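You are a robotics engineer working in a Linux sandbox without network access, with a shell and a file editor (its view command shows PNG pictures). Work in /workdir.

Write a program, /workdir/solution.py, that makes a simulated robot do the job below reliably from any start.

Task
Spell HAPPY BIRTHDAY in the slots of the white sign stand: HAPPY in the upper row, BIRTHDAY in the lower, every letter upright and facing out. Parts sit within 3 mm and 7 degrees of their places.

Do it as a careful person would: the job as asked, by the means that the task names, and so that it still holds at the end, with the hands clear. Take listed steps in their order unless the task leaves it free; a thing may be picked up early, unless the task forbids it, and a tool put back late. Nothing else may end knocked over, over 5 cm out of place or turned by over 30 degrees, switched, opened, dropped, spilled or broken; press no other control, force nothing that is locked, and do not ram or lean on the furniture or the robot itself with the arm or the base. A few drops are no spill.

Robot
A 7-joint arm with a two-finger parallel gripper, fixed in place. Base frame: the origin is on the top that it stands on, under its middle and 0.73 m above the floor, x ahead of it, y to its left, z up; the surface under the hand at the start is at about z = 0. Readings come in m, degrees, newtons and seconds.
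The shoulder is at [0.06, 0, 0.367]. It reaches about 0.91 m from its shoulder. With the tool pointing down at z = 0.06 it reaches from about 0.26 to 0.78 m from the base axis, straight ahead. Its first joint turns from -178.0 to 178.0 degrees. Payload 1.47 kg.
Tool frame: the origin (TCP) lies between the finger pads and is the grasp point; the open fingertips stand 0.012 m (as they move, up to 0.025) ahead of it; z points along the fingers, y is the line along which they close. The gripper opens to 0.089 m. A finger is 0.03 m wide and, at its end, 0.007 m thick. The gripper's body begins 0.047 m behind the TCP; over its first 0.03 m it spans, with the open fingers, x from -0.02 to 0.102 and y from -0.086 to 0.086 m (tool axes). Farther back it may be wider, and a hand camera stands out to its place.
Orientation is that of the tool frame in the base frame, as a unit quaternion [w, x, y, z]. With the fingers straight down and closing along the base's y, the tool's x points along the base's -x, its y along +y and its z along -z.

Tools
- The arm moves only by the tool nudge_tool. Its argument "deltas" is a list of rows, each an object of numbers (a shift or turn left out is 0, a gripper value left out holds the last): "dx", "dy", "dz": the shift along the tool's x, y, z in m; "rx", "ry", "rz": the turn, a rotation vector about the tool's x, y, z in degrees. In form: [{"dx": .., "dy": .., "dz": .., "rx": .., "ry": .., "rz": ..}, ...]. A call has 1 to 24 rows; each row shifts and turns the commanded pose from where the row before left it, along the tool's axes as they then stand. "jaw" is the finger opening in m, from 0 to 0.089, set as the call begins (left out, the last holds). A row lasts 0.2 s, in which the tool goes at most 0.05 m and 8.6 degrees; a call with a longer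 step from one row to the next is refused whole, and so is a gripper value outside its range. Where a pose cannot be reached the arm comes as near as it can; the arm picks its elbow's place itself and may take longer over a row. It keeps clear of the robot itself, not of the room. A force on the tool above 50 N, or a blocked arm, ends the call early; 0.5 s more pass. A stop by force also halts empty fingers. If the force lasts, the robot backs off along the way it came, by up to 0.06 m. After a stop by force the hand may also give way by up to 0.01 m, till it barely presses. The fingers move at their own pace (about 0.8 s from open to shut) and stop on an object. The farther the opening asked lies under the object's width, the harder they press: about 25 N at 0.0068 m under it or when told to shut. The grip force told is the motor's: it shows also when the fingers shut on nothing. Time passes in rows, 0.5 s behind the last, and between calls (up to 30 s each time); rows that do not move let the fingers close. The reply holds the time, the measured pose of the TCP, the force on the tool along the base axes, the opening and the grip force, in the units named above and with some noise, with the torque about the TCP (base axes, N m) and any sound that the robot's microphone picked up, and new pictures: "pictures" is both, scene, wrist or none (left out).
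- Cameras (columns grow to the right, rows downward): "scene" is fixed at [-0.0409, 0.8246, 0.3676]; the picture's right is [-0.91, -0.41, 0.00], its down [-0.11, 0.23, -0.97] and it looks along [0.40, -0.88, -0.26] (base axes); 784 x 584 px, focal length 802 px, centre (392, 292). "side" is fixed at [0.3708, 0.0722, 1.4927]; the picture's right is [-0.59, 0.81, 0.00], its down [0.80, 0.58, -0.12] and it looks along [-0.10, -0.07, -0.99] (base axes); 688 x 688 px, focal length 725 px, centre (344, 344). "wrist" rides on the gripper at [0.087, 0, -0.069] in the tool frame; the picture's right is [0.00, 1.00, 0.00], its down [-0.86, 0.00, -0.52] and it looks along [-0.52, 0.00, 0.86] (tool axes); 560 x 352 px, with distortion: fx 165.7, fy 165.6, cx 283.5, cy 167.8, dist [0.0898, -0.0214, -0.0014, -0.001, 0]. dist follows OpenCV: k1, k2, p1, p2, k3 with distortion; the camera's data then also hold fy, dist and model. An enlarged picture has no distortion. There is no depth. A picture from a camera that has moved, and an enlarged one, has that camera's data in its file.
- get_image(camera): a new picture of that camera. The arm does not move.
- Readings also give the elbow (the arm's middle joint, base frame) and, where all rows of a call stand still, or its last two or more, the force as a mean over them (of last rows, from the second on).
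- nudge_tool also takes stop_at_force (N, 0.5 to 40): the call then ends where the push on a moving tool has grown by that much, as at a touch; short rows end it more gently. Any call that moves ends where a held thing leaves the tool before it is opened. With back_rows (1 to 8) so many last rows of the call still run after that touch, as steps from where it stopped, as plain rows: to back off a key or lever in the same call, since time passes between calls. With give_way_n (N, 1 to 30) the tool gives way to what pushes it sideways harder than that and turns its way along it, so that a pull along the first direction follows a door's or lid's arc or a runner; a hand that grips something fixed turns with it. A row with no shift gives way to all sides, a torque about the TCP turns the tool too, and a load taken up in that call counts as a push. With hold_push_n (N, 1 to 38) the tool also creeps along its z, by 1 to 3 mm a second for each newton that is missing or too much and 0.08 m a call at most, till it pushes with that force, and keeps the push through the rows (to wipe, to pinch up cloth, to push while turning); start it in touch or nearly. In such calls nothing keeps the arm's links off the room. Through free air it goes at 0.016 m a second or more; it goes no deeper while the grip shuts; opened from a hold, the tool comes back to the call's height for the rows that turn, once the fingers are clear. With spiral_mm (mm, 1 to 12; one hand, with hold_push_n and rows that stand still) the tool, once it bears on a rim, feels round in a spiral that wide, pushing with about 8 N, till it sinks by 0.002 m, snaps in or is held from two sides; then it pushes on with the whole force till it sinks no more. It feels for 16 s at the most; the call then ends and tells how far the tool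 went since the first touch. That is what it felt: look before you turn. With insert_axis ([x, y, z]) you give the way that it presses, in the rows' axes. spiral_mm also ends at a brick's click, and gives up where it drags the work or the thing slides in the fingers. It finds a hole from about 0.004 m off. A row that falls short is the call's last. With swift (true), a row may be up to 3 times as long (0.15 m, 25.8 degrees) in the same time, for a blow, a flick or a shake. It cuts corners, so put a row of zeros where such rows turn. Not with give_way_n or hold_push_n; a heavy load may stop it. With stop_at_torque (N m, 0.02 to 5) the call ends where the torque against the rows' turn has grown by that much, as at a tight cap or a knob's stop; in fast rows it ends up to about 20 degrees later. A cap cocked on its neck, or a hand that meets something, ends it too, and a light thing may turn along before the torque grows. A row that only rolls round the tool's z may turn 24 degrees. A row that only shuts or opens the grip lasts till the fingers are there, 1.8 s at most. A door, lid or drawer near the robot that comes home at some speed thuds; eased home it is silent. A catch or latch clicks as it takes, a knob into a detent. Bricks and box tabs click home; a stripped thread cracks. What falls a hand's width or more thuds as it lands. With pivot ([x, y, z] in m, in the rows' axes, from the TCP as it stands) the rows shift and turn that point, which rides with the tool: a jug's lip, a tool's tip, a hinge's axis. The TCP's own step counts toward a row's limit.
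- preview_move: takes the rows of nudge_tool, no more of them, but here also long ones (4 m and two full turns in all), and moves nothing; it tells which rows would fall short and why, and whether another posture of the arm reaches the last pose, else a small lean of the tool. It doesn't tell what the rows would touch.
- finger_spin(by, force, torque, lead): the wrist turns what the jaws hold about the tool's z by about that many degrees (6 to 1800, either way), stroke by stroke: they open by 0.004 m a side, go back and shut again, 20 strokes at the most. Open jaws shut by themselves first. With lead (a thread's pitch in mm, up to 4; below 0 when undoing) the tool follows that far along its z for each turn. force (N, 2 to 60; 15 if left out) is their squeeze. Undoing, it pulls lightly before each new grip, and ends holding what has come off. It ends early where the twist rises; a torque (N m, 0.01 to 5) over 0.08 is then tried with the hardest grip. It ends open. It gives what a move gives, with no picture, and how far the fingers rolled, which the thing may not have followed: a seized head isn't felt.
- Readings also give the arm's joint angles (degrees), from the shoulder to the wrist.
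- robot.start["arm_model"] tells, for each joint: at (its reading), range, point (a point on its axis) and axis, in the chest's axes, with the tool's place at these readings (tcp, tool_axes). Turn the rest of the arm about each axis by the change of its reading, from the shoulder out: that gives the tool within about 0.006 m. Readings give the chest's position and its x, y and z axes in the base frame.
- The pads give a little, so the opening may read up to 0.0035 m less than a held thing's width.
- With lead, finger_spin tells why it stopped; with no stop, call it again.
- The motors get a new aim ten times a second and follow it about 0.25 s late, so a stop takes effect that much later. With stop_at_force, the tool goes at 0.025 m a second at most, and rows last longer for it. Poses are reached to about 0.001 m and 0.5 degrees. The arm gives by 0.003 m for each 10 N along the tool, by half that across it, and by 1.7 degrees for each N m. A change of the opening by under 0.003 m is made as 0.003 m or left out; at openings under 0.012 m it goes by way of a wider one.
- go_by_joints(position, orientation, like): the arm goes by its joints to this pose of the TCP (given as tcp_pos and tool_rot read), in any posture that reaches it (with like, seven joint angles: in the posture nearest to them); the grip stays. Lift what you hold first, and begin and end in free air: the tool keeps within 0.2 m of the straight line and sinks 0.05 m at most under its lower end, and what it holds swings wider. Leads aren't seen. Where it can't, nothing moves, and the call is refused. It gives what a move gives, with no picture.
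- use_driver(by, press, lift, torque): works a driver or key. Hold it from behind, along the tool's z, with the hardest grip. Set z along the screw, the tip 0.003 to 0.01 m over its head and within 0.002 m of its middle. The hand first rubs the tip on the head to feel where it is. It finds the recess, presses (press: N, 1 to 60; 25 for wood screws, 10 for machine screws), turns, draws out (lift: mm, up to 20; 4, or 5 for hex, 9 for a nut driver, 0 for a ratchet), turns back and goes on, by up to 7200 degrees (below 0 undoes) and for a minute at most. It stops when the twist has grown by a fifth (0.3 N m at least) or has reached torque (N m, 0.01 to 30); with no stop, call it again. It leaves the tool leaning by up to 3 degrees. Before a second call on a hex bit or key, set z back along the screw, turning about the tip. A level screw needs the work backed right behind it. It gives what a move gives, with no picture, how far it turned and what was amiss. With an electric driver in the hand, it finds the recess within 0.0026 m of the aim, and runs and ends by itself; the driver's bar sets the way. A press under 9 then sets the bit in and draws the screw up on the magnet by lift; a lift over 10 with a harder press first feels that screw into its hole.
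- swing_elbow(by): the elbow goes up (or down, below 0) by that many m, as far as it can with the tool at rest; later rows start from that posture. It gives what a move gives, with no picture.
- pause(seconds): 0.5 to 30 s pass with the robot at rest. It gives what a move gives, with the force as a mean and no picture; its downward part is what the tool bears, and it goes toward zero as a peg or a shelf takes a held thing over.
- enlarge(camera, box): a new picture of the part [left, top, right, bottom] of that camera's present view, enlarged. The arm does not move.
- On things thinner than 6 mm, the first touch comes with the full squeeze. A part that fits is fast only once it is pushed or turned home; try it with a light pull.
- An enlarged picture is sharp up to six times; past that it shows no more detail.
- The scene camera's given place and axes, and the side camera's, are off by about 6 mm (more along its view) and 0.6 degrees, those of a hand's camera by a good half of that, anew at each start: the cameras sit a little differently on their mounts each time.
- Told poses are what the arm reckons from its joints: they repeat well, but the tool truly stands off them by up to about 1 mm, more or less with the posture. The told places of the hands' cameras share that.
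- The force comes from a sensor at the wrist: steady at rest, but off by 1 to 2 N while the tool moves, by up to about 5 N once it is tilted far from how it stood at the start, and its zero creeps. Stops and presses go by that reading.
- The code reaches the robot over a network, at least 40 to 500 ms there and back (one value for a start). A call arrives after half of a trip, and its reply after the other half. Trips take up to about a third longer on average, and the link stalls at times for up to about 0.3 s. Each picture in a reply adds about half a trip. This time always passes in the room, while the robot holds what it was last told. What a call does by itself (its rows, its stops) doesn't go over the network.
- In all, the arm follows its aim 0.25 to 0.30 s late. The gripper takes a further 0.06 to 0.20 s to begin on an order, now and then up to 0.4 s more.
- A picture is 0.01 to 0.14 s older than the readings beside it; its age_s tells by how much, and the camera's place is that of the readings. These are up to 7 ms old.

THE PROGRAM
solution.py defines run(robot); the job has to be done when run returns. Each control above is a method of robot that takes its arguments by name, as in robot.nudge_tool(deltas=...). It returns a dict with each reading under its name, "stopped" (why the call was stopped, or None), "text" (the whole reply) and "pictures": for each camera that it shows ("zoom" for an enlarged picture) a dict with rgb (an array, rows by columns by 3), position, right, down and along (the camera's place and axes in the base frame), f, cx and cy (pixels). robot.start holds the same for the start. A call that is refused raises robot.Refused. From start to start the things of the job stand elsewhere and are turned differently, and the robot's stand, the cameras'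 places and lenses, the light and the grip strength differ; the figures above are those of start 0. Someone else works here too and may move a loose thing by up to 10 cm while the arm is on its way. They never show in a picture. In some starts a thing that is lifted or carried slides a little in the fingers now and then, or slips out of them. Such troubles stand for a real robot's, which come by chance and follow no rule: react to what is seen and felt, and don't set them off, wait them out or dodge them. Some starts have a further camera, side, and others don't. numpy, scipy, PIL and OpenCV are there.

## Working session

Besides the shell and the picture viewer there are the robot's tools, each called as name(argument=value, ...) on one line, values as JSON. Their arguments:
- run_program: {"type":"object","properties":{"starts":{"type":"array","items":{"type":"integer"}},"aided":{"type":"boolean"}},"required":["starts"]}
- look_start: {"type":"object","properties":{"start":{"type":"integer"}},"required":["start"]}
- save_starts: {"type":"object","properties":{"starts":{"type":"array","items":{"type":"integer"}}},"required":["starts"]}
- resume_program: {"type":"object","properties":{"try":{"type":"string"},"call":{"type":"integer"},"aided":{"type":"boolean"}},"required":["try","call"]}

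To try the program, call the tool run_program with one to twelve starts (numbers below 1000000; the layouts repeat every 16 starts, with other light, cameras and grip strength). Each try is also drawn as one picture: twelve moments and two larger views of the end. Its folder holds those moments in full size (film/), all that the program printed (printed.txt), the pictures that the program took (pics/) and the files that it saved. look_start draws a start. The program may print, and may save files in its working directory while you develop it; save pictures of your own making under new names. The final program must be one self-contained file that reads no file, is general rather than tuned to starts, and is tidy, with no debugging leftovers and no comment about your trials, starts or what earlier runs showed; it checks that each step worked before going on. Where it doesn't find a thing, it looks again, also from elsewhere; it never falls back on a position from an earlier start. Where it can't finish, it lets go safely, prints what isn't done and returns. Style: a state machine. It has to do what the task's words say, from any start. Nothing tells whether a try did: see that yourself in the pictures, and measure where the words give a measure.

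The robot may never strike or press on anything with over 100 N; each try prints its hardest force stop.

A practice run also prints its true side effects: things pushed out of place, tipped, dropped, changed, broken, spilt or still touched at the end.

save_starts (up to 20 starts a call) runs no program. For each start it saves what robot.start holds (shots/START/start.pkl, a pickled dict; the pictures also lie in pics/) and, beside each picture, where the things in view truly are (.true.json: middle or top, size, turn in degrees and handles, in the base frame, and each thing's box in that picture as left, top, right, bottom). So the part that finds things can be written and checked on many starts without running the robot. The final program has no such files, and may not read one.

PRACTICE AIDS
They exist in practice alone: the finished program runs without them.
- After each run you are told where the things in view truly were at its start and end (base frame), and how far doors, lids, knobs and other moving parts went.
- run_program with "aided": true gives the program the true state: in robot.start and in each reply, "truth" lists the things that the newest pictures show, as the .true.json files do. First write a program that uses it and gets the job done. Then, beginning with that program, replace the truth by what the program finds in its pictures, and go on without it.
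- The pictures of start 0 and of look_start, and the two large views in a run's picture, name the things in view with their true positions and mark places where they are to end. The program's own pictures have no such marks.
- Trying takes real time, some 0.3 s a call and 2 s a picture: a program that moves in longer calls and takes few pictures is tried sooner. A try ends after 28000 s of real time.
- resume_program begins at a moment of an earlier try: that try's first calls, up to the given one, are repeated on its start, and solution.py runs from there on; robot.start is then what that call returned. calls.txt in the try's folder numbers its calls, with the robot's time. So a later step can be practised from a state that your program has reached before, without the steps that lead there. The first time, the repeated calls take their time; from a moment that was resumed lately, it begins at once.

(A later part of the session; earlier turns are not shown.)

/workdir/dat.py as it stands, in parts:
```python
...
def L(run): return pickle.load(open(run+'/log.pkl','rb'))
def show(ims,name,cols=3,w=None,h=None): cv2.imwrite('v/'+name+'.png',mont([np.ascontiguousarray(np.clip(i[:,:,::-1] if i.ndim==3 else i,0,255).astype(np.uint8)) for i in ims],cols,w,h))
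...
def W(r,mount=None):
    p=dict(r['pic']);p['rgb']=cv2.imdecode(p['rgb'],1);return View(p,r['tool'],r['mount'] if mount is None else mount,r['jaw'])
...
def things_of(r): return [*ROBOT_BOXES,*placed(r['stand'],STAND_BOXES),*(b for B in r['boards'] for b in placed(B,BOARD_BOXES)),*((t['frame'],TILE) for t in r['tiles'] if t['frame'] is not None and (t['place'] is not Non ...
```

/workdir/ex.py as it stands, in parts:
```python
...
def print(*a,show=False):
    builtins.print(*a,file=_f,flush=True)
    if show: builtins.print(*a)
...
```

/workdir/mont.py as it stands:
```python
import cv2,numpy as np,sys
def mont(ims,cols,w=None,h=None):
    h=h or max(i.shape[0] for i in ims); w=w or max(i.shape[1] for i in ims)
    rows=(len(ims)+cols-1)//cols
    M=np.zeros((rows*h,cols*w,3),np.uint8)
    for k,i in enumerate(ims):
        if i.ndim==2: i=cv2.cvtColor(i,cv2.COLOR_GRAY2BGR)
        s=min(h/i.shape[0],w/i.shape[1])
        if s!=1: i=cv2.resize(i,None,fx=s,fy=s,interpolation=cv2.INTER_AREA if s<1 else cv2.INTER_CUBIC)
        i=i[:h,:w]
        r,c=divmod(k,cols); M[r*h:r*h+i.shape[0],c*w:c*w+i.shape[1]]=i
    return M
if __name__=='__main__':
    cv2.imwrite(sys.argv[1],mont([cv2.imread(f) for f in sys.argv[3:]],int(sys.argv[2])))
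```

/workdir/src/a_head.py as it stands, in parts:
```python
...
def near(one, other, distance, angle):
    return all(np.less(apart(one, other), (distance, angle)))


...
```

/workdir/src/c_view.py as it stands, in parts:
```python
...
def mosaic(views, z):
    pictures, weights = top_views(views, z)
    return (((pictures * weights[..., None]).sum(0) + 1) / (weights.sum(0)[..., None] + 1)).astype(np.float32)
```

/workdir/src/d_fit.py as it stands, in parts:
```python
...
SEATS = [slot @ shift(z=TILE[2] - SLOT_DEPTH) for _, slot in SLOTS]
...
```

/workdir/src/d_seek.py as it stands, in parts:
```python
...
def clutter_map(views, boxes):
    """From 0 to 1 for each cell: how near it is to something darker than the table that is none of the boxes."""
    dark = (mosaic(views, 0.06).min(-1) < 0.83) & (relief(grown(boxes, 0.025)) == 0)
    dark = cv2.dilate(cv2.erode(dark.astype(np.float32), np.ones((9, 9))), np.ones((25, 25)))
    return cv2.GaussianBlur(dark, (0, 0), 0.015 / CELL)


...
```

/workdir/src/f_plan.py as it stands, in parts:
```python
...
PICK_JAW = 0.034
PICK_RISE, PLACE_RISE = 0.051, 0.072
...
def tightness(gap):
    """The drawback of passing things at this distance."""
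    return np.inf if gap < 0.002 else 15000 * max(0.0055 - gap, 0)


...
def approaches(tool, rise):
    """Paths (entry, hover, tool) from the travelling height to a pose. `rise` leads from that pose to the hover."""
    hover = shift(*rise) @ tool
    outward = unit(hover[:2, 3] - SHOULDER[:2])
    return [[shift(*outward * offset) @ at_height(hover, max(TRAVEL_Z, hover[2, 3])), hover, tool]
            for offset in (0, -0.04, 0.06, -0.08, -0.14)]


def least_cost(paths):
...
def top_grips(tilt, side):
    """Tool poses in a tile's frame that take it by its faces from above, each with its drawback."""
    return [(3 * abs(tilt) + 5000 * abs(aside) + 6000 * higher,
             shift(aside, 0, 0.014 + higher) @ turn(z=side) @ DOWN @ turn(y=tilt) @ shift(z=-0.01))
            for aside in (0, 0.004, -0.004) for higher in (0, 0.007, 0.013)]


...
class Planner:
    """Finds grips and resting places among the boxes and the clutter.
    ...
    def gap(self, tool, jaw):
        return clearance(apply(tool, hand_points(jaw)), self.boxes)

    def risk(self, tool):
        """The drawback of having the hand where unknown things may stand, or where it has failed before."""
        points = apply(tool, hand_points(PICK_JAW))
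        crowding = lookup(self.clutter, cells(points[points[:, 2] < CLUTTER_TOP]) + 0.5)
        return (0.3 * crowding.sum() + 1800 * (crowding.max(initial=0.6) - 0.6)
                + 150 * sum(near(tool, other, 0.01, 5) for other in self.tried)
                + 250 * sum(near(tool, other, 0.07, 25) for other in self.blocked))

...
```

```bash
cd /workdir && cat > /tmp/t51.py <<'E'
from dat import *
log=L('runs/026_start8')
r=log[308];vs=[W(x) for x in log[271:280]];print([x['tag'] for x in log[270:284]])
t=[t for t in r['tiles'] if t['place']==7][0];F=t['last']
boxes=[b for b in things_of(r) if not near(b[0],F,.001,1)];cl=clutter_map(vs,things_of(r))
P=Planner(boxes,cl,r['boards'],[],[]);end=r['stand']@SEATS[7]
for tilt,side in itertools.product((0,8,-8,16,-16),(0,180)):
    cost,grip=min(((d+tightness(min(P.gap(F@g,PICK_JAW),P.gap(end@g,.012))),g) for d,g in top_grips(tilt,side)),key=first)
    print(tilt,side,round(min(cost,9999)),[(round(P.risk(f@grip)),round(min(least_cost(approaches(f@grip,f[:3,2]*rise)),9999))) for f,rise in ((F,PICK_RISE),(end,PLACE_RISE))])
m=mosaic(vs,0.06)*130;m[...,0]+=cl*120
log=L('runs/026_start12');ims=[W(x).image for x in log[319:325]]
show([m]+ims,'m',cols=3,w=600,h=330)
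E
python3 - < /tmp/t51.py
```

```text
['pick', 'search', 'search', 'search', 'search', 'search', 'search', 'search', 'search', 'search', 'search', 'search', 'search', 'search']
0 0 9999 [(0, 5), (0, 86)]
0 180 9999 [(0, 11), (0, 85)]
8 0 9999 [(0, 9), (0, 65)]
8 180 9999 [(0, 17), (0, 68)]
-8 0 9999 [(0, 6), (0, 68)]
-8 180 9999 [(0, 9), (0, 68)]
16 0 9999 [(0, 17), (0, 57)]
16 180 9999 [(0, 20), (0, 101)]
-16 0 9999 [(0, 9), (0, 81)]
-16 180 9999 [(0, 17), (0, 16)]
```

View /workdir/v/m.png

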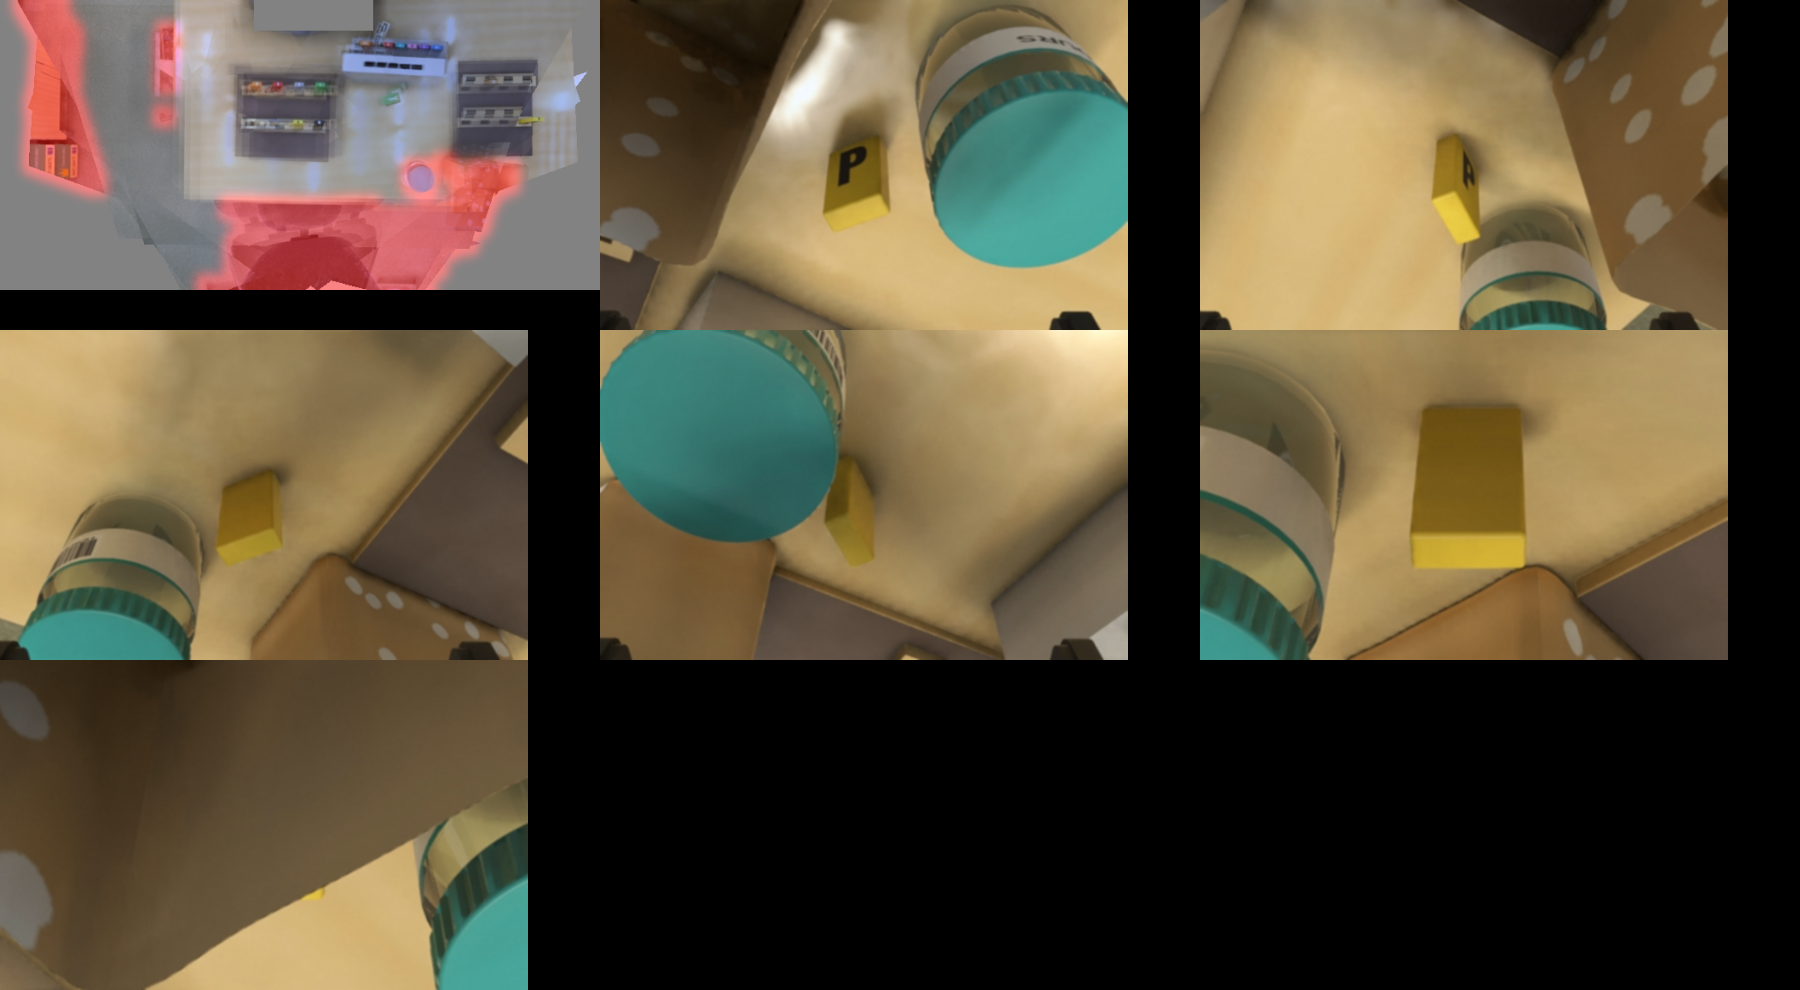

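```bash
cd /workdir && ls && wc -l src/*.py && cat build.sh && cat src/a_head.py
```

```text
__pycache__
build.sh
dat.py
dev
ex.py
ex2.py
ex_common.py
fitgeo.py
geo.py
ins.py
kin.py
lp.py
lv.py
mont.py
pics
runs
shots
solution.py
sph.py
src
start0
sub.py
summ.py
t_plan.py
t_plan2.py
v
   91 src/a_head.py
  196 src/b_kin.py
  120 src/c_view.py
  264 src/d_fit.py
   86 src/d_read.py
  114 src/d_seek.py
  168 src/e_arm.py
  224 src/f_plan.py
  483 src/g_job.py
 1746 total
#!/bin/bash
cd /workdir; cat src/*.py "$@" > solution.py; python3 -m py_compile solution.py && wc -l solution.py
"""Spell HAPPY BIRTHDAY in the sign stand with the letter tiles from the two boards.

All lengths are in metres and all angles in degrees. A pose is a 4 x 4 matrix in the base frame.
The frames of tile, board and stand have z up, x along the reading direction and the front at -y.
"""
import collections
import enum
import functools
import itertools

import cv2
import numpy as np
from scipy.ndimage import gaussian_filter1d
from scipy.optimize import linear_sum_assignment
from scipy.spatial.transform import Rotation

# ---------------------------------------------------------------- poses


def pose(position=(0, 0, 0), turn=(0, 0, 0)):
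    """The pose at `position`, turned by the rotation vector `turn`."""
    result = np.eye(4)
    result[:3, :3] = Rotation.from_rotvec(turn, degrees=True).as_matrix()
    result[:3, 3] = position
    return result


def shift(x=0.0, y=0.0, z=0.0):
    return pose((x, y, z))


def turn(x=0.0, y=0.0, z=0.0):
    return pose(turn=(x, y, z))


def inv(frame):
    return np.linalg.inv(frame)


def apply(frame, points):
    return np.asarray(points, float) @ frame[:3, :3].T + frame[:3, 3]


def rotation_of(frame):
    return Rotation.from_matrix(frame[:3, :3]).as_rotvec(degrees=True)


def heading(frame):
    return np.degrees(np.arctan2(frame[1, 0], frame[0, 0]))


def lean(frame):
    """How far the frame's z is from pointing up."""
    return np.degrees(np.arccos(np.clip(frame[2, 2], -1, 1)))


def apart(one, other):
    """Distance and angle between two poses."""
    step = inv(one) @ other
    return np.linalg.norm(step[:3, 3]), np.linalg.norm(rotation_of(step))


def near(one, other, distance, angle):
    return all(np.less(apart(one, other), (distance, angle)))


def at_height(frame, z):
    return shift(z=z - frame[2, 3]) @ frame


def unit(vectors):
    return vectors / np.maximum(np.linalg.norm(vectors, axis=-1, keepdims=True), 1e-12)


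def overlay(points, onto):
    """The level shift and turn that lays points best on others."""
    one, other = (each[:, 0] + 1j * each[:, 1] for each in (points, onto))
    angle = np.angle(np.vdot(one - one.mean(), other - other.mean()), deg=True)
    return shift(*onto.mean(0)) @ turn(z=angle) @ shift(*-points.mean(0))


def corners(half):
    return np.array(list(itertools.product((-1, 1), repeat=3))) * half


def first(entry):
    return entry[0]


DOWN = turn(x=180)
```

```bash
cd /workdir && cat src/g_job.py
```

```text
# ---------------------------------------------------------------- the job

OVERVIEW = [shift(SHOULDER[0]) @ turn(z=azimuth) @ shift(radius, 0, height) @ DOWN @ turn(y=21)
            for radius, height, azimuths in ((0.39, 0.385, (-60, -20, 20, 60)), (0.44, 0.3, (72, 36, 0, -36, -72)))
            for azimuth in azimuths]
# Where to aim, from the middle of a slot, and at what push (N) to give up, in one go after the other.
NUDGES = np.array([(0, 0), (0.8, 0), (-0.8, 0), (0, 1), (0, -1), (0, 0), (1.5, 0), (-1.5, 0), (0.8, 1.2), (-0.8, -1.2),
                   (0.8, -1.2), (-0.8, 1.2), (2.2, 0), (-2.2, 0), (0, 2), (0, -2)]) / 1000
TOUCH_FORCES = [3.0] * 5 + [4.5] * 11
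# How far a tile may be from where it is thought to be: shifts and turns, to be tried one after the other.
MEASURED = [[0.0005, 0.0005, 0.0005, 1, 1, 1]]
GUESSED = [[0.002, 0.002, 0.002, 4, 4, 4]]
STANDS_ABOUT = [[0.003, 0.003, 0.0005, 0.7, 0.7, 2], [0.007, 0.007, 0.001, 2, 2, 5]]
IN_SLOT = [[0.0007, 0.0007, 0.002, 3, 2, 1.5], [0.001, 0.001, 0.006, 5, 4, 2]]
MAX_SURVEYS, MAX_SETBACKS, MAX_INSPECTIONS, MAX_STEPS = 4, 9, 4, 400


class State(enum.Enum):
    """Each state is handled by the method of Job that bears its name."""

    SURVEY = enum.auto()
    TAKE_STOCK = enum.auto()
    CHOOSE = enum.auto()
    REVIEW = enum.auto()
    MAKE_ROOM = enum.auto()
    PICK = enum.auto()
    CARRY = enum.auto()
    INSERT = enum.auto()
    CHECK = enum.auto()
    BACK_OFF = enum.auto()
    PUT_DOWN = enum.auto()
    SEARCH = enum.auto()
    EXAMINE = enum.auto()
    INSPECT = enum.auto()
    FINISH = enum.auto()
    DONE = enum.auto()


class Tile:
    """What is known of a tile. Unless it is located, its frame only tells where it was last."""

    def __init__(self, frame, palette, reading):
        self.frame, self.reading = frame, reading
        self.colour = max(palette, key=lambda colour: akin(np.array(palette), colour).sum())
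        self.place = None
        self.located, self.seated = True, False
        self.setbacks, self.put_downs, self.tried = 0, 0, []
        self.set_aside = []

    @property
    def letter(self):
        return SLOTS[self.place][0]

    def rank(self):
        """First come lost and hemmed-in tiles, then the lower row, which the upper would block. Hard ones wait."""
        put_off = self.setbacks // 4
        return self.located or put_off > 0, not self.set_aside, SEATS[self.place][2, 3], put_off, self.place

    def lose(self, near_to):
        self.frame, self.located, self.seated = near_to, False, False


class Job:
    def __init__(self, robot):
        self.arm = Arm(robot)
        self.stand, self.boards, self.tiles = None, [], []
        self.overview, self.clutter, self.blocked = [], None, []
        self.stand_in_doubt = False
        self.tile, self.hold, self.spots = None, None, []
        self.rounds = collections.Counter()

    def run(self):
        state = State.SURVEY
        while state is not State.DONE:
            self.rounds[state] += 1
            if sum(self.rounds.values()) > MAX_STEPS:
                state = State.FINISH
            try:
                state = getattr(self, state.name.lower())()
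            except (Setback, self.arm.robot.Refused) as setback:
                print(f"{state.name}: {setback}")
                if isinstance(setback, Dropped):
                    self.tile.lose(self.arm.tool @ self.hold)
                elif isinstance(setback, Blocked):
                    self.blocked.append(self.arm.tool)
                state = State.DONE if state is State.FINISH else State.BACK_OFF

    # ------------------------------------------------------------ what is known

    def things(self, *but):
        """Boxes that fill all known things but the given tiles."""
        return [*ROBOT_BOXES, *self.furnishings(*but)]

    def furnishings(self, *but):
        return [*placed(self.stand, STAND_BOXES), *(box for board in self.boards for box in placed(board, BOARD_BOXES)),
                *((tile.frame, TILE) for tile in self.tiles if tile.located and tile not in but)]

    def seat(self, tile):
        return self.stand @ SEATS[tile.place]

    def stand_model(self):
        return StandModel([SEATS[tile.place] for tile in self.tiles if tile.seated])

    def planner(self, tile, movable=()):
        return Planner(self.things(tile, *movable), self.clutter, self.boards, tile.tried, self.blocked,
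                       [other.frame for other in movable])

    def must_wait(self, tile):
        """Whether the tile is to be kept out of the way of another that has yet to be gripped."""
        return any(tile in other.set_aside for other in self.tiles if other.setbacks < MAX_SETBACKS)

    def move_stand(self, frame):
        self.stand = pose((*frame[:2, 3], 0), (0, 0, heading(frame)))
        for tile in self.tiles:
            if tile.seated:
                tile.frame = self.seat(tile)

    def refit(self, views, tile, frame, spreads):
        """Fit a tile near a pose: its frame there, and the share of its edges that the views bear out."""
        boxes = grown(self.things(tile), 0.0003)
        model = BlockModel([tile.colour, *palette_at(views, frame, boxes)[:3]])
        best, most = frame, 0.0
        for spread in spreads:
            found, support, _ = fit(views, model, frame, spread, boxes)
            if support > most + 0.04:
                best, most = found, support
            if most > 0.85:
                break
        return best, most

    def recognise(self, views, tile, frame, turns):
        """The pose that its letter gives the tile, or None if what the views show at this pose is another thing."""
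        boxes = grown(self.things(tile), 0.0003)
        reading = read_tile(views, frame, boxes, turns)
        score, frame = reading[tile.letter]
        reads = score > -0.15 and lead(reading, tile.letter) > -0.1
        return frame if reads and any(akin(colour, tile.colour) > 0.3
                                      for colour in palette_at(views, frame, boxes)) else None

    # ------------------------------------------------------------ looking

    def look_over(self, tools):
        return [self.arm.look() for tool in tools if self.arm.visit([[tool]], like=np.zeros(7))]

    def look_around(self, middle, azimuths, distance, height, points):
        """Enlarged views of the points from several sides of a place on the table."""
        return [self.arm.look(points) for azimuth in azimuths
                if self.arm.visit([*vantages(middle, azimuth, distance, height, (8,), (0, 30, -30)),
                                   *vantages(middle, azimuth, 0.06, height)])]

    def look_at_stand(self, frame):
        boxes = [*STAND_BOXES, *((SEATS[tile.place], TILE) for tile in self.tiles if tile.seated)]
        return self.look_around(frame, (0, 90, 180, 270), 0.15, 0.21, bounds(placed(frame, boxes), 0.01))

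    def find_stand(self, views):
        """Look at the likely places from four sides. The first success also tells how the camera sits."""
        mount_spread = [0.002, 0.002, 0.003, 0.4, 0.4, 0.4] if self.stand is None else [0] * 6
        for score, frame in stand_candidates(views):
            close = self.look_at_stand(frame) if score > 0.2 else []
            if len(close) >= 2:
                frame, support, change = fit(close, self.stand_model(), frame, [0.005, 0.005, 0, 0, 0, 2],
                                             mount_spread=mount_spread)
                if support > 0.55:
                    self.arm.mount = self.arm.mount @ change
                    for view in views:
                        view.mount = self.arm.mount
                    self.move_stand(frame)
                    return True
        return False

    def read_board(self, board, slant):
        """Look at a board from both sides; keep it and its tiles if it holds any."""
        views = [self.arm.look(bounds([(board @ rack @ shift(z=0.02), half + 0.004 + [0, 0, 0.022])], 0.005))
                 for azimuth in (slant - 90, slant + 90)
                 if self.arm.visit(vantages(board, azimuth, 0.17, 0.2, (15, 0), (0, 25, -25, 70, -70)))
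                 for rack, half in RACKS]
        found = {}
        for spread in (0.006, 0.003):
            for i, pocket in enumerate(POCKETS):
                boxes = placed(board, RACKS + [(other, TILE + spread / 2) for other in POCKETS if other is not pocket])
                palette = palette_at(views, board @ pocket, boxes)[:3]
                if palette and i not in found:
                    frame, support, _ = fit(views, BlockModel(palette), board @ pocket,
                                            [spread, spread, 0.002, 1.5, 1.5, 3], boxes)
                    reading = read_tile(views, frame, boxes, SYMMETRIES[:2])
                    if support > 0.5 and max(score for score, _ in reading.values()) > 0.1:
                        found[i] = Tile(frame, palette_at(views, frame, boxes)[:3] or palette, reading)
            if len(found) < 3:
                return
            board = overlay(np.array([POCKETS[i][:3, 3] for i in found]),
                            np.array([tile.frame[:3, 3] for tile in found.values()]))
        self.boards.append(board)
        self.tiles += found.values()

    def assign(self):
        """Give each place the tile that reads most like its letter; tell whether all places have one."""
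        if not self.tiles:
            return False
        leads = np.array([[lead(tile.reading, letter) for tile in self.tiles] for letter, _ in SLOTS])
        for place, i in zip(*linear_sum_assignment(-np.maximum(leads, -0.05))):
            if leads[place, i] > -0.02:
                self.tiles[i].place, self.tiles[i].frame = place, self.tiles[i].reading[SLOTS[place][0]][1]
        return sum(tile.place is not None for tile in self.tiles) == len(SLOTS)

    def follow_boards(self, views):
        """Where a board has been moved, take note of its new place and that of the tiles on it."""
        found = [frame @ turn(z=flip) for score, frame in board_candidates(views) if score > 0.2 for flip in (0, 180)]
        for i, board in enumerate(self.boards):
            now = at_height(next((frame for frame in found if near(frame, board, 0.15, 60)), board), board[2, 3])
            if not near(now, board, 0.012, 5):
                self.boards[i] = now
                for tile in self.tiles:
                    if any(near(tile.frame, board @ pocket, 0.012, 181) for pocket in POCKETS):
                        tile.frame = now @ inv(board) @ tile.frame

    def look_again(self):
        """Take the overview anew and see whether the stand, the boards or other things have been moved."""
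        self.arm.open(JAW_MAX)
        views = self.look_over([view.tool for view in self.overview])
        self.stand_in_doubt = False
        if views:
            self.find_stand(views)
            self.follow_boards(views)
            self.clutter = clutter_map(views, self.things())
        return views

    def measure_hold(self):
        """See how the tile sits in the fingers, between whose faces it may have slid and turned."""
        arm, across = self.arm, np.abs(self.hold[1, :3]) > 0.7
        spreads = [[*np.where(across, 0.0007, slide), *np.where(across, twist, 0.5)]
                   for slide, twist in ((0.001, 1.5), (0.004, 4), (0.008, 15))]
        held = arm.tool @ self.hold
        held, support = self.refit([arm.look(bounds([(held, TILE)], 0.012))], self.tile, held, spreads)
        if support > 0.45:
            self.hold = inv(arm.tool) @ held
        return support > 0.45

    def sight_slot(self):
        """The frame of the held tile's slot as it is seen from here, or None."""
        slot = SLOTS[self.tile.place][1]
        view = self.arm.look(bounds([(self.stand @ slot, np.array([0.06, 0.05, 0]))]))
        for off, twist, enough in ((0.0015, 0.4, 0.6), (0.008, 3, 0.8)):
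            stand, support, _ = fit([view], self.stand_model(), self.stand, [off, off, 0.001, 0.15, 0.15, twist],
                                    [(self.arm.tool @ self.hold, TILE + 0.001)])
            if support > enough and near(stand @ slot, self.stand @ slot, SLOT_PITCH / 2, 15):
                self.move_stand(stand)
                return stand @ slot
        return None

    def sits_well(self, views, tile):
        frame, support = self.refit(views, tile, tile.frame, IN_SLOT)
        return support > 0.45 and near(frame, tile.frame, 0.0028, 5.5)

    # ------------------------------------------------------------ the states

    def survey(self):
        """Look over the table, each time from other places, and find the stand."""
        if self.rounds[State.SURVEY] > MAX_SURVEYS:
            return State.FINISH
        aside = turn(z=(0, 12, -12)[(self.rounds[State.SURVEY] - 1) % 3])
        self.overview = self.look_over([aside @ tool for tool in OVERVIEW])
        return State.TAKE_STOCK if self.overview and self.find_stand(self.overview) else State.SURVEY

    def take_stock(self):
        """Find the boards and read their tiles."""
        self.boards, self.tiles = [], []
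        for score, board in board_candidates(self.overview):
            if len(self.boards) < 2 and score > 0.2:
                self.read_board(board, slant=(0, 20, -20)[(self.rounds[State.TAKE_STOCK] - 1) % 3])
        self.clutter = clutter_map(self.overview, self.things())
        return State.CHOOSE if self.assign() or self.rounds[State.SURVEY] == MAX_SURVEYS else State.SURVEY

    def choose(self):
        """Choose the tile to deal with next."""
        if self.stand_in_doubt:
            return State.REVIEW
        waiting = [tile for tile in self.tiles if tile.place is not None and not tile.seated
                   and tile.setbacks < MAX_SETBACKS and not (tile.located and self.must_wait(tile))]
        if not waiting:
            return State.INSPECT
        self.tile = min(waiting, key=Tile.rank)
        if self.tile.located:
            return State.PICK
        self.spots = [self.tile.frame]
        return State.SEARCH if self.tile.frame[2, 3] > 0.11 else State.EXAMINE

    def review(self):
        self.look_again()
        return State.CHOOSE

    def make_room(self):
        """Choose a letter to set aside so that the fingers can get at a tile that is hemmed in."""
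        stuck = self.tile
        movable = [tile for tile in self.tiles
                   if tile.located and tile.place is not None and tile is not stuck and tile.setbacks < MAX_SETBACKS
                   and near(tile.frame, stuck.frame, 0.12, 181)
                   and self.planner(tile).righting_take(tile.frame, to_stand=True)[1] is not None]
        _, take = self.planner(stuck, movable).righting_take(stuck.frame)
        for tile in movable:
            if take is not None and hinders(tile.frame, take):
                stuck.set_aside.append(tile)
                self.tile = tile
                return State.PICK
        stuck.setbacks += 3
        raise Setback(f"there is no room to grip the {stuck.letter}")

    def pick(self):
        """Take the tile: so that it can go into its slot, or else so that it can be stood up."""
        arm, tile = self.arm, self.tile
        planner, upright = self.planner(tile), lean(tile.frame) < 30
        direct = planner.direct_take(tile.frame, self.seat(tile)) if upright and not self.must_wait(tile) else None
        take = direct or planner.righting_take(tile.frame)[1]
        if take is None:
            return State.MAKE_ROOM
        tile.tried.append(take.tool)
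        arm.approach(take.tool, take.rise, jaw=take.jaw, stop_at_force=6)
        views = [arm.look(bounds([(tile.frame, TILE)], 0.025))]
        frame, support = self.refit(views, tile, tile.frame, STANDS_ABOUT if upright else MEASURED)
        if support < 0.45 or self.recognise(views, tile, frame, SYMMETRIES[:1]) is None:
            tile.setbacks += 1
            tile.lose(tile.frame)
            arm.withdraw()
            return State.SEARCH
        tool = frame @ inv(tile.frame) @ take.tool
        width = width_in(inv(take.gripped) @ take.tool)
        tile.lose(frame)
        arm.descend(tool, take.rise)
        if not arm.grab(width, width if direct else take.jaw - JAW_PLAY):
            arm.open(take.jaw)
            raise Setback(f"the {tile.letter} was not gripped")
        by_corners = arm.jaw > width + 0.002
        self.hold = inv(tool) @ frame if by_corners else inv(take.tool) @ take.gripped
        if not arm.withdraw():
            raise Setback(f"the {tile.letter} was not lifted")
        tile.set_aside = []
        return State.CARRY if direct else State.PUT_DOWN

    def carry(self):
        seat = self.seat(self.tile)
        self.arm.approach(seat @ inv(self.hold), seat[:3, 2] * PLACE_RISE)
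        return State.INSERT

    def insert(self):
        """Lower the tile gently into its slot; where it meets the rim, lift it, look and aim a little to the side."""
        arm, tile = self.arm, self.tile
        for nudge, force in zip(NUDGES, TOUCH_FORCES):
            if not self.measure_hold():
                raise Setback(f"the {tile.letter} has slid out of true in the fingers")
            slot = self.sight_slot()
            if slot is None:
                break
            if self.planner(tile).gap(self.seat(tile) @ inv(self.hold), 2 * TILE[1]) < 0.0005:
                raise Setback(f"the {tile.letter} has slid too far in the fingers")
            hover, above, entered, home = (slot @ shift(*nudge, TILE[2] - depth) @ inv(self.hold)
                                           for depth in (SLOT_DEPTH - PLACE_RISE, -0.003, 0.005, SLOT_DEPTH - 0.0005))
            arm.way_out[0] = hover
            if arm.line(hover, above, step=0.012, stop_at_force=5):
                arm.line(entered, step=0.001, stop_at_force=force)
                if not arm.stopped:
                    arm.line(home, step=0.0015, stop_at_force=force + 1)
            depth = -apply(inv(slot) @ arm.tool @ self.hold, [0, 0, -TILE[2]])[2]
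            if depth > (0.0065 if arm.stopped else 0.003):
                arm.release()
                tile.frame, tile.located, tile.seated = self.seat(tile), True, True
                arm.line(hover, step=0.015)
                return State.CHECK
            arm.line(hover, step=0.015)
        self.stand_in_doubt = True
        raise Setback(f"the slot of the {tile.letter} is not where it was thought to be")

    def check(self):
        tile = self.tile
        views = [self.arm.look(bounds([(tile.frame, TILE)], 0.025))]
        self.arm.withdraw()
        if not self.sits_well(views, tile):
            tile.setbacks += 1
            tile.lose(tile.frame)
        return State.CHOOSE

    def back_off(self):
        """After a setback: get the hand clear, and get rid of a held tile so that it can be taken anew."""
        arm, tile = self.arm, self.tile
        if tile is None:
            return State.SURVEY
        tile.setbacks += 1
        if arm.holding and tile.setbacks > MAX_SETBACKS:
            tile.lose(arm.let_go() @ self.hold)
        arm.withdraw()
        return State.PUT_DOWN if arm.holding else State.CHOOSE

    def put_down(self):
        """Put the held tile on a free part of a mat, upright if the grip allows it."""
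        arm, tile = self.arm, self.tile
        self.measure_hold()
        _, rest = self.planner(tile).best_rest(inv(self.hold))
        if rest is None:
            raise Setback(f"there is no place to put the {tile.letter} down")
        tile.tried.append(rest @ inv(self.hold))
        arm.approach(rest @ inv(self.hold), [0, 0, PICK_RISE])
        self.measure_hold()
        tool = rest @ inv(self.hold)
        arm.way_out[0] = shift(z=PICK_RISE) @ tool
        if arm.line(arm.way_out[0], shift(z=0.007) @ tool, step=0.01, stop_at_force=4):
            arm.line(shift(z=-0.006) @ tool, step=0.0007, stop_at_force=2.5)
        arm.release()
        tile.lose(rest)
        arm.withdraw()
        tile.put_downs += 1
        tile.setbacks += tile.put_downs > 3
        return State.CHOOSE

    def search(self):
        """List the places at which the overview shows something new in the lost tile's colour."""
        tile = self.tile
        views = self.look_again()
        known = [(other.frame, TILE + 0.003) for other in self.tiles if other.located]
        pockets = [(board @ pocket, TILE + 0.003) for board in self.boards for pocket in POCKETS]
        signs = [akin(view.image, tile.colour) * (1 - cover(view, known)) * (1 - 0.75 * cover(view, pockets))
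                 * novelty(view, min(self.overview, key=lambda before: apart(before.tool, view.tool)))
                 for view in views]
        found = tile_candidates(views, signs, relief(self.furnishings()), tile.frame, 4) if views else []
        self.spots = [spot for score, spot in sorted([*found, (0.12, tile.frame)], key=first)[::-1] if score > 0.02]
        return State.EXAMINE

    def examine(self):
        """Look at the next likely spot from all sides, and if the tile is there find out how it lies."""
        tile = self.tile
        if not self.spots:
            tile.setbacks += 1
            return State.SEARCH if tile.setbacks < MAX_SETBACKS else State.CHOOSE
        spot, heights = shift(*self.spots.pop(0)[:2, 3]), relief(self.furnishings())
        top = lookup(heights, cells(bounds([(spot, TILE)], 0.015))).max() + 2 * TILE[2]
        outward = np.degrees(np.arctan2(*(spot[:2, 3] - SHOULDER[:2])[::-1]))
        views = self.look_around(spot, outward + np.arange(45, 360, 90), 0.13, 0.17,
                                 bounds([(spot @ shift(z=top / 2), np.array([0.055, 0.055, top / 2]))]))
        poses = [frame for frame in likely_poses(views, spot, tile.colour, heights)
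                 if not any(other.located and near(other.frame, frame, 0.011, 181) for other in self.tiles)]
        frame, support = self.refit(views, tile, poses[0], GUESSED) if poses else (None, 0)
        if support < 0.45:
            return State.EXAMINE
        telling = frame[:2, 2 if 45 < lean(frame) < 135 else 1]
        views += self.look_around(shift(*frame[:2, 3]), np.degrees(np.arctan2(*telling[::-1])) + np.array([0, 180]),
                                  0.16, 0.16, bounds([(frame, TILE)], 0.015))
        frame, support = self.refit(views, tile, frame, GUESSED)
        frame = self.recognise(views, tile, frame, SYMMETRIES)
        if support < 0.45 or frame is None:
            return State.EXAMINE
        tile.located, tile.seated = True, near(frame, self.seat(tile), 0.003, 6)
        tile.frame = self.seat(tile) if tile.seated else frame
        return State.CHOOSE

    def inspect(self):
        """See that every letter still sits in its slot."""
        seated = [tile for tile in self.tiles if tile.seated]
        if not seated or self.rounds[State.INSPECT] > MAX_INSPECTIONS:
            return State.FINISH
        views = self.look_at_stand(self.stand)
        stand, support, _ = fit(views, self.stand_model(), self.stand, [0.002, 0.002, 0, 0, 0, 0.7])
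        if support < 0.5:
            return State.REVIEW
        self.move_stand(stand)
        doubtful = [tile for tile in seated if not self.sits_well(views, tile)]
        for tile in doubtful:
            tile.lose(tile.frame)
        return State.CHOOSE if doubtful else State.FINISH

    def finish(self):
        """Tell what is not done, and leave the hand empty and clear."""
        filled = {tile.place for tile in self.tiles if tile.seated}
        for place, (letter, _) in enumerate(SLOTS):
            if place not in filled:
                word, index = ("BIRTHDAY", place) if place < 8 else ("HAPPY", place - 8)
                print(f"Not done: the {letter}, letter {index + 1} of {word}, is not known to be in its slot.")
        if self.arm.holding:
            self.arm.let_go()
        self.arm.withdraw()
        return State.DONE


def run(robot):
    Job(robot).run()
```

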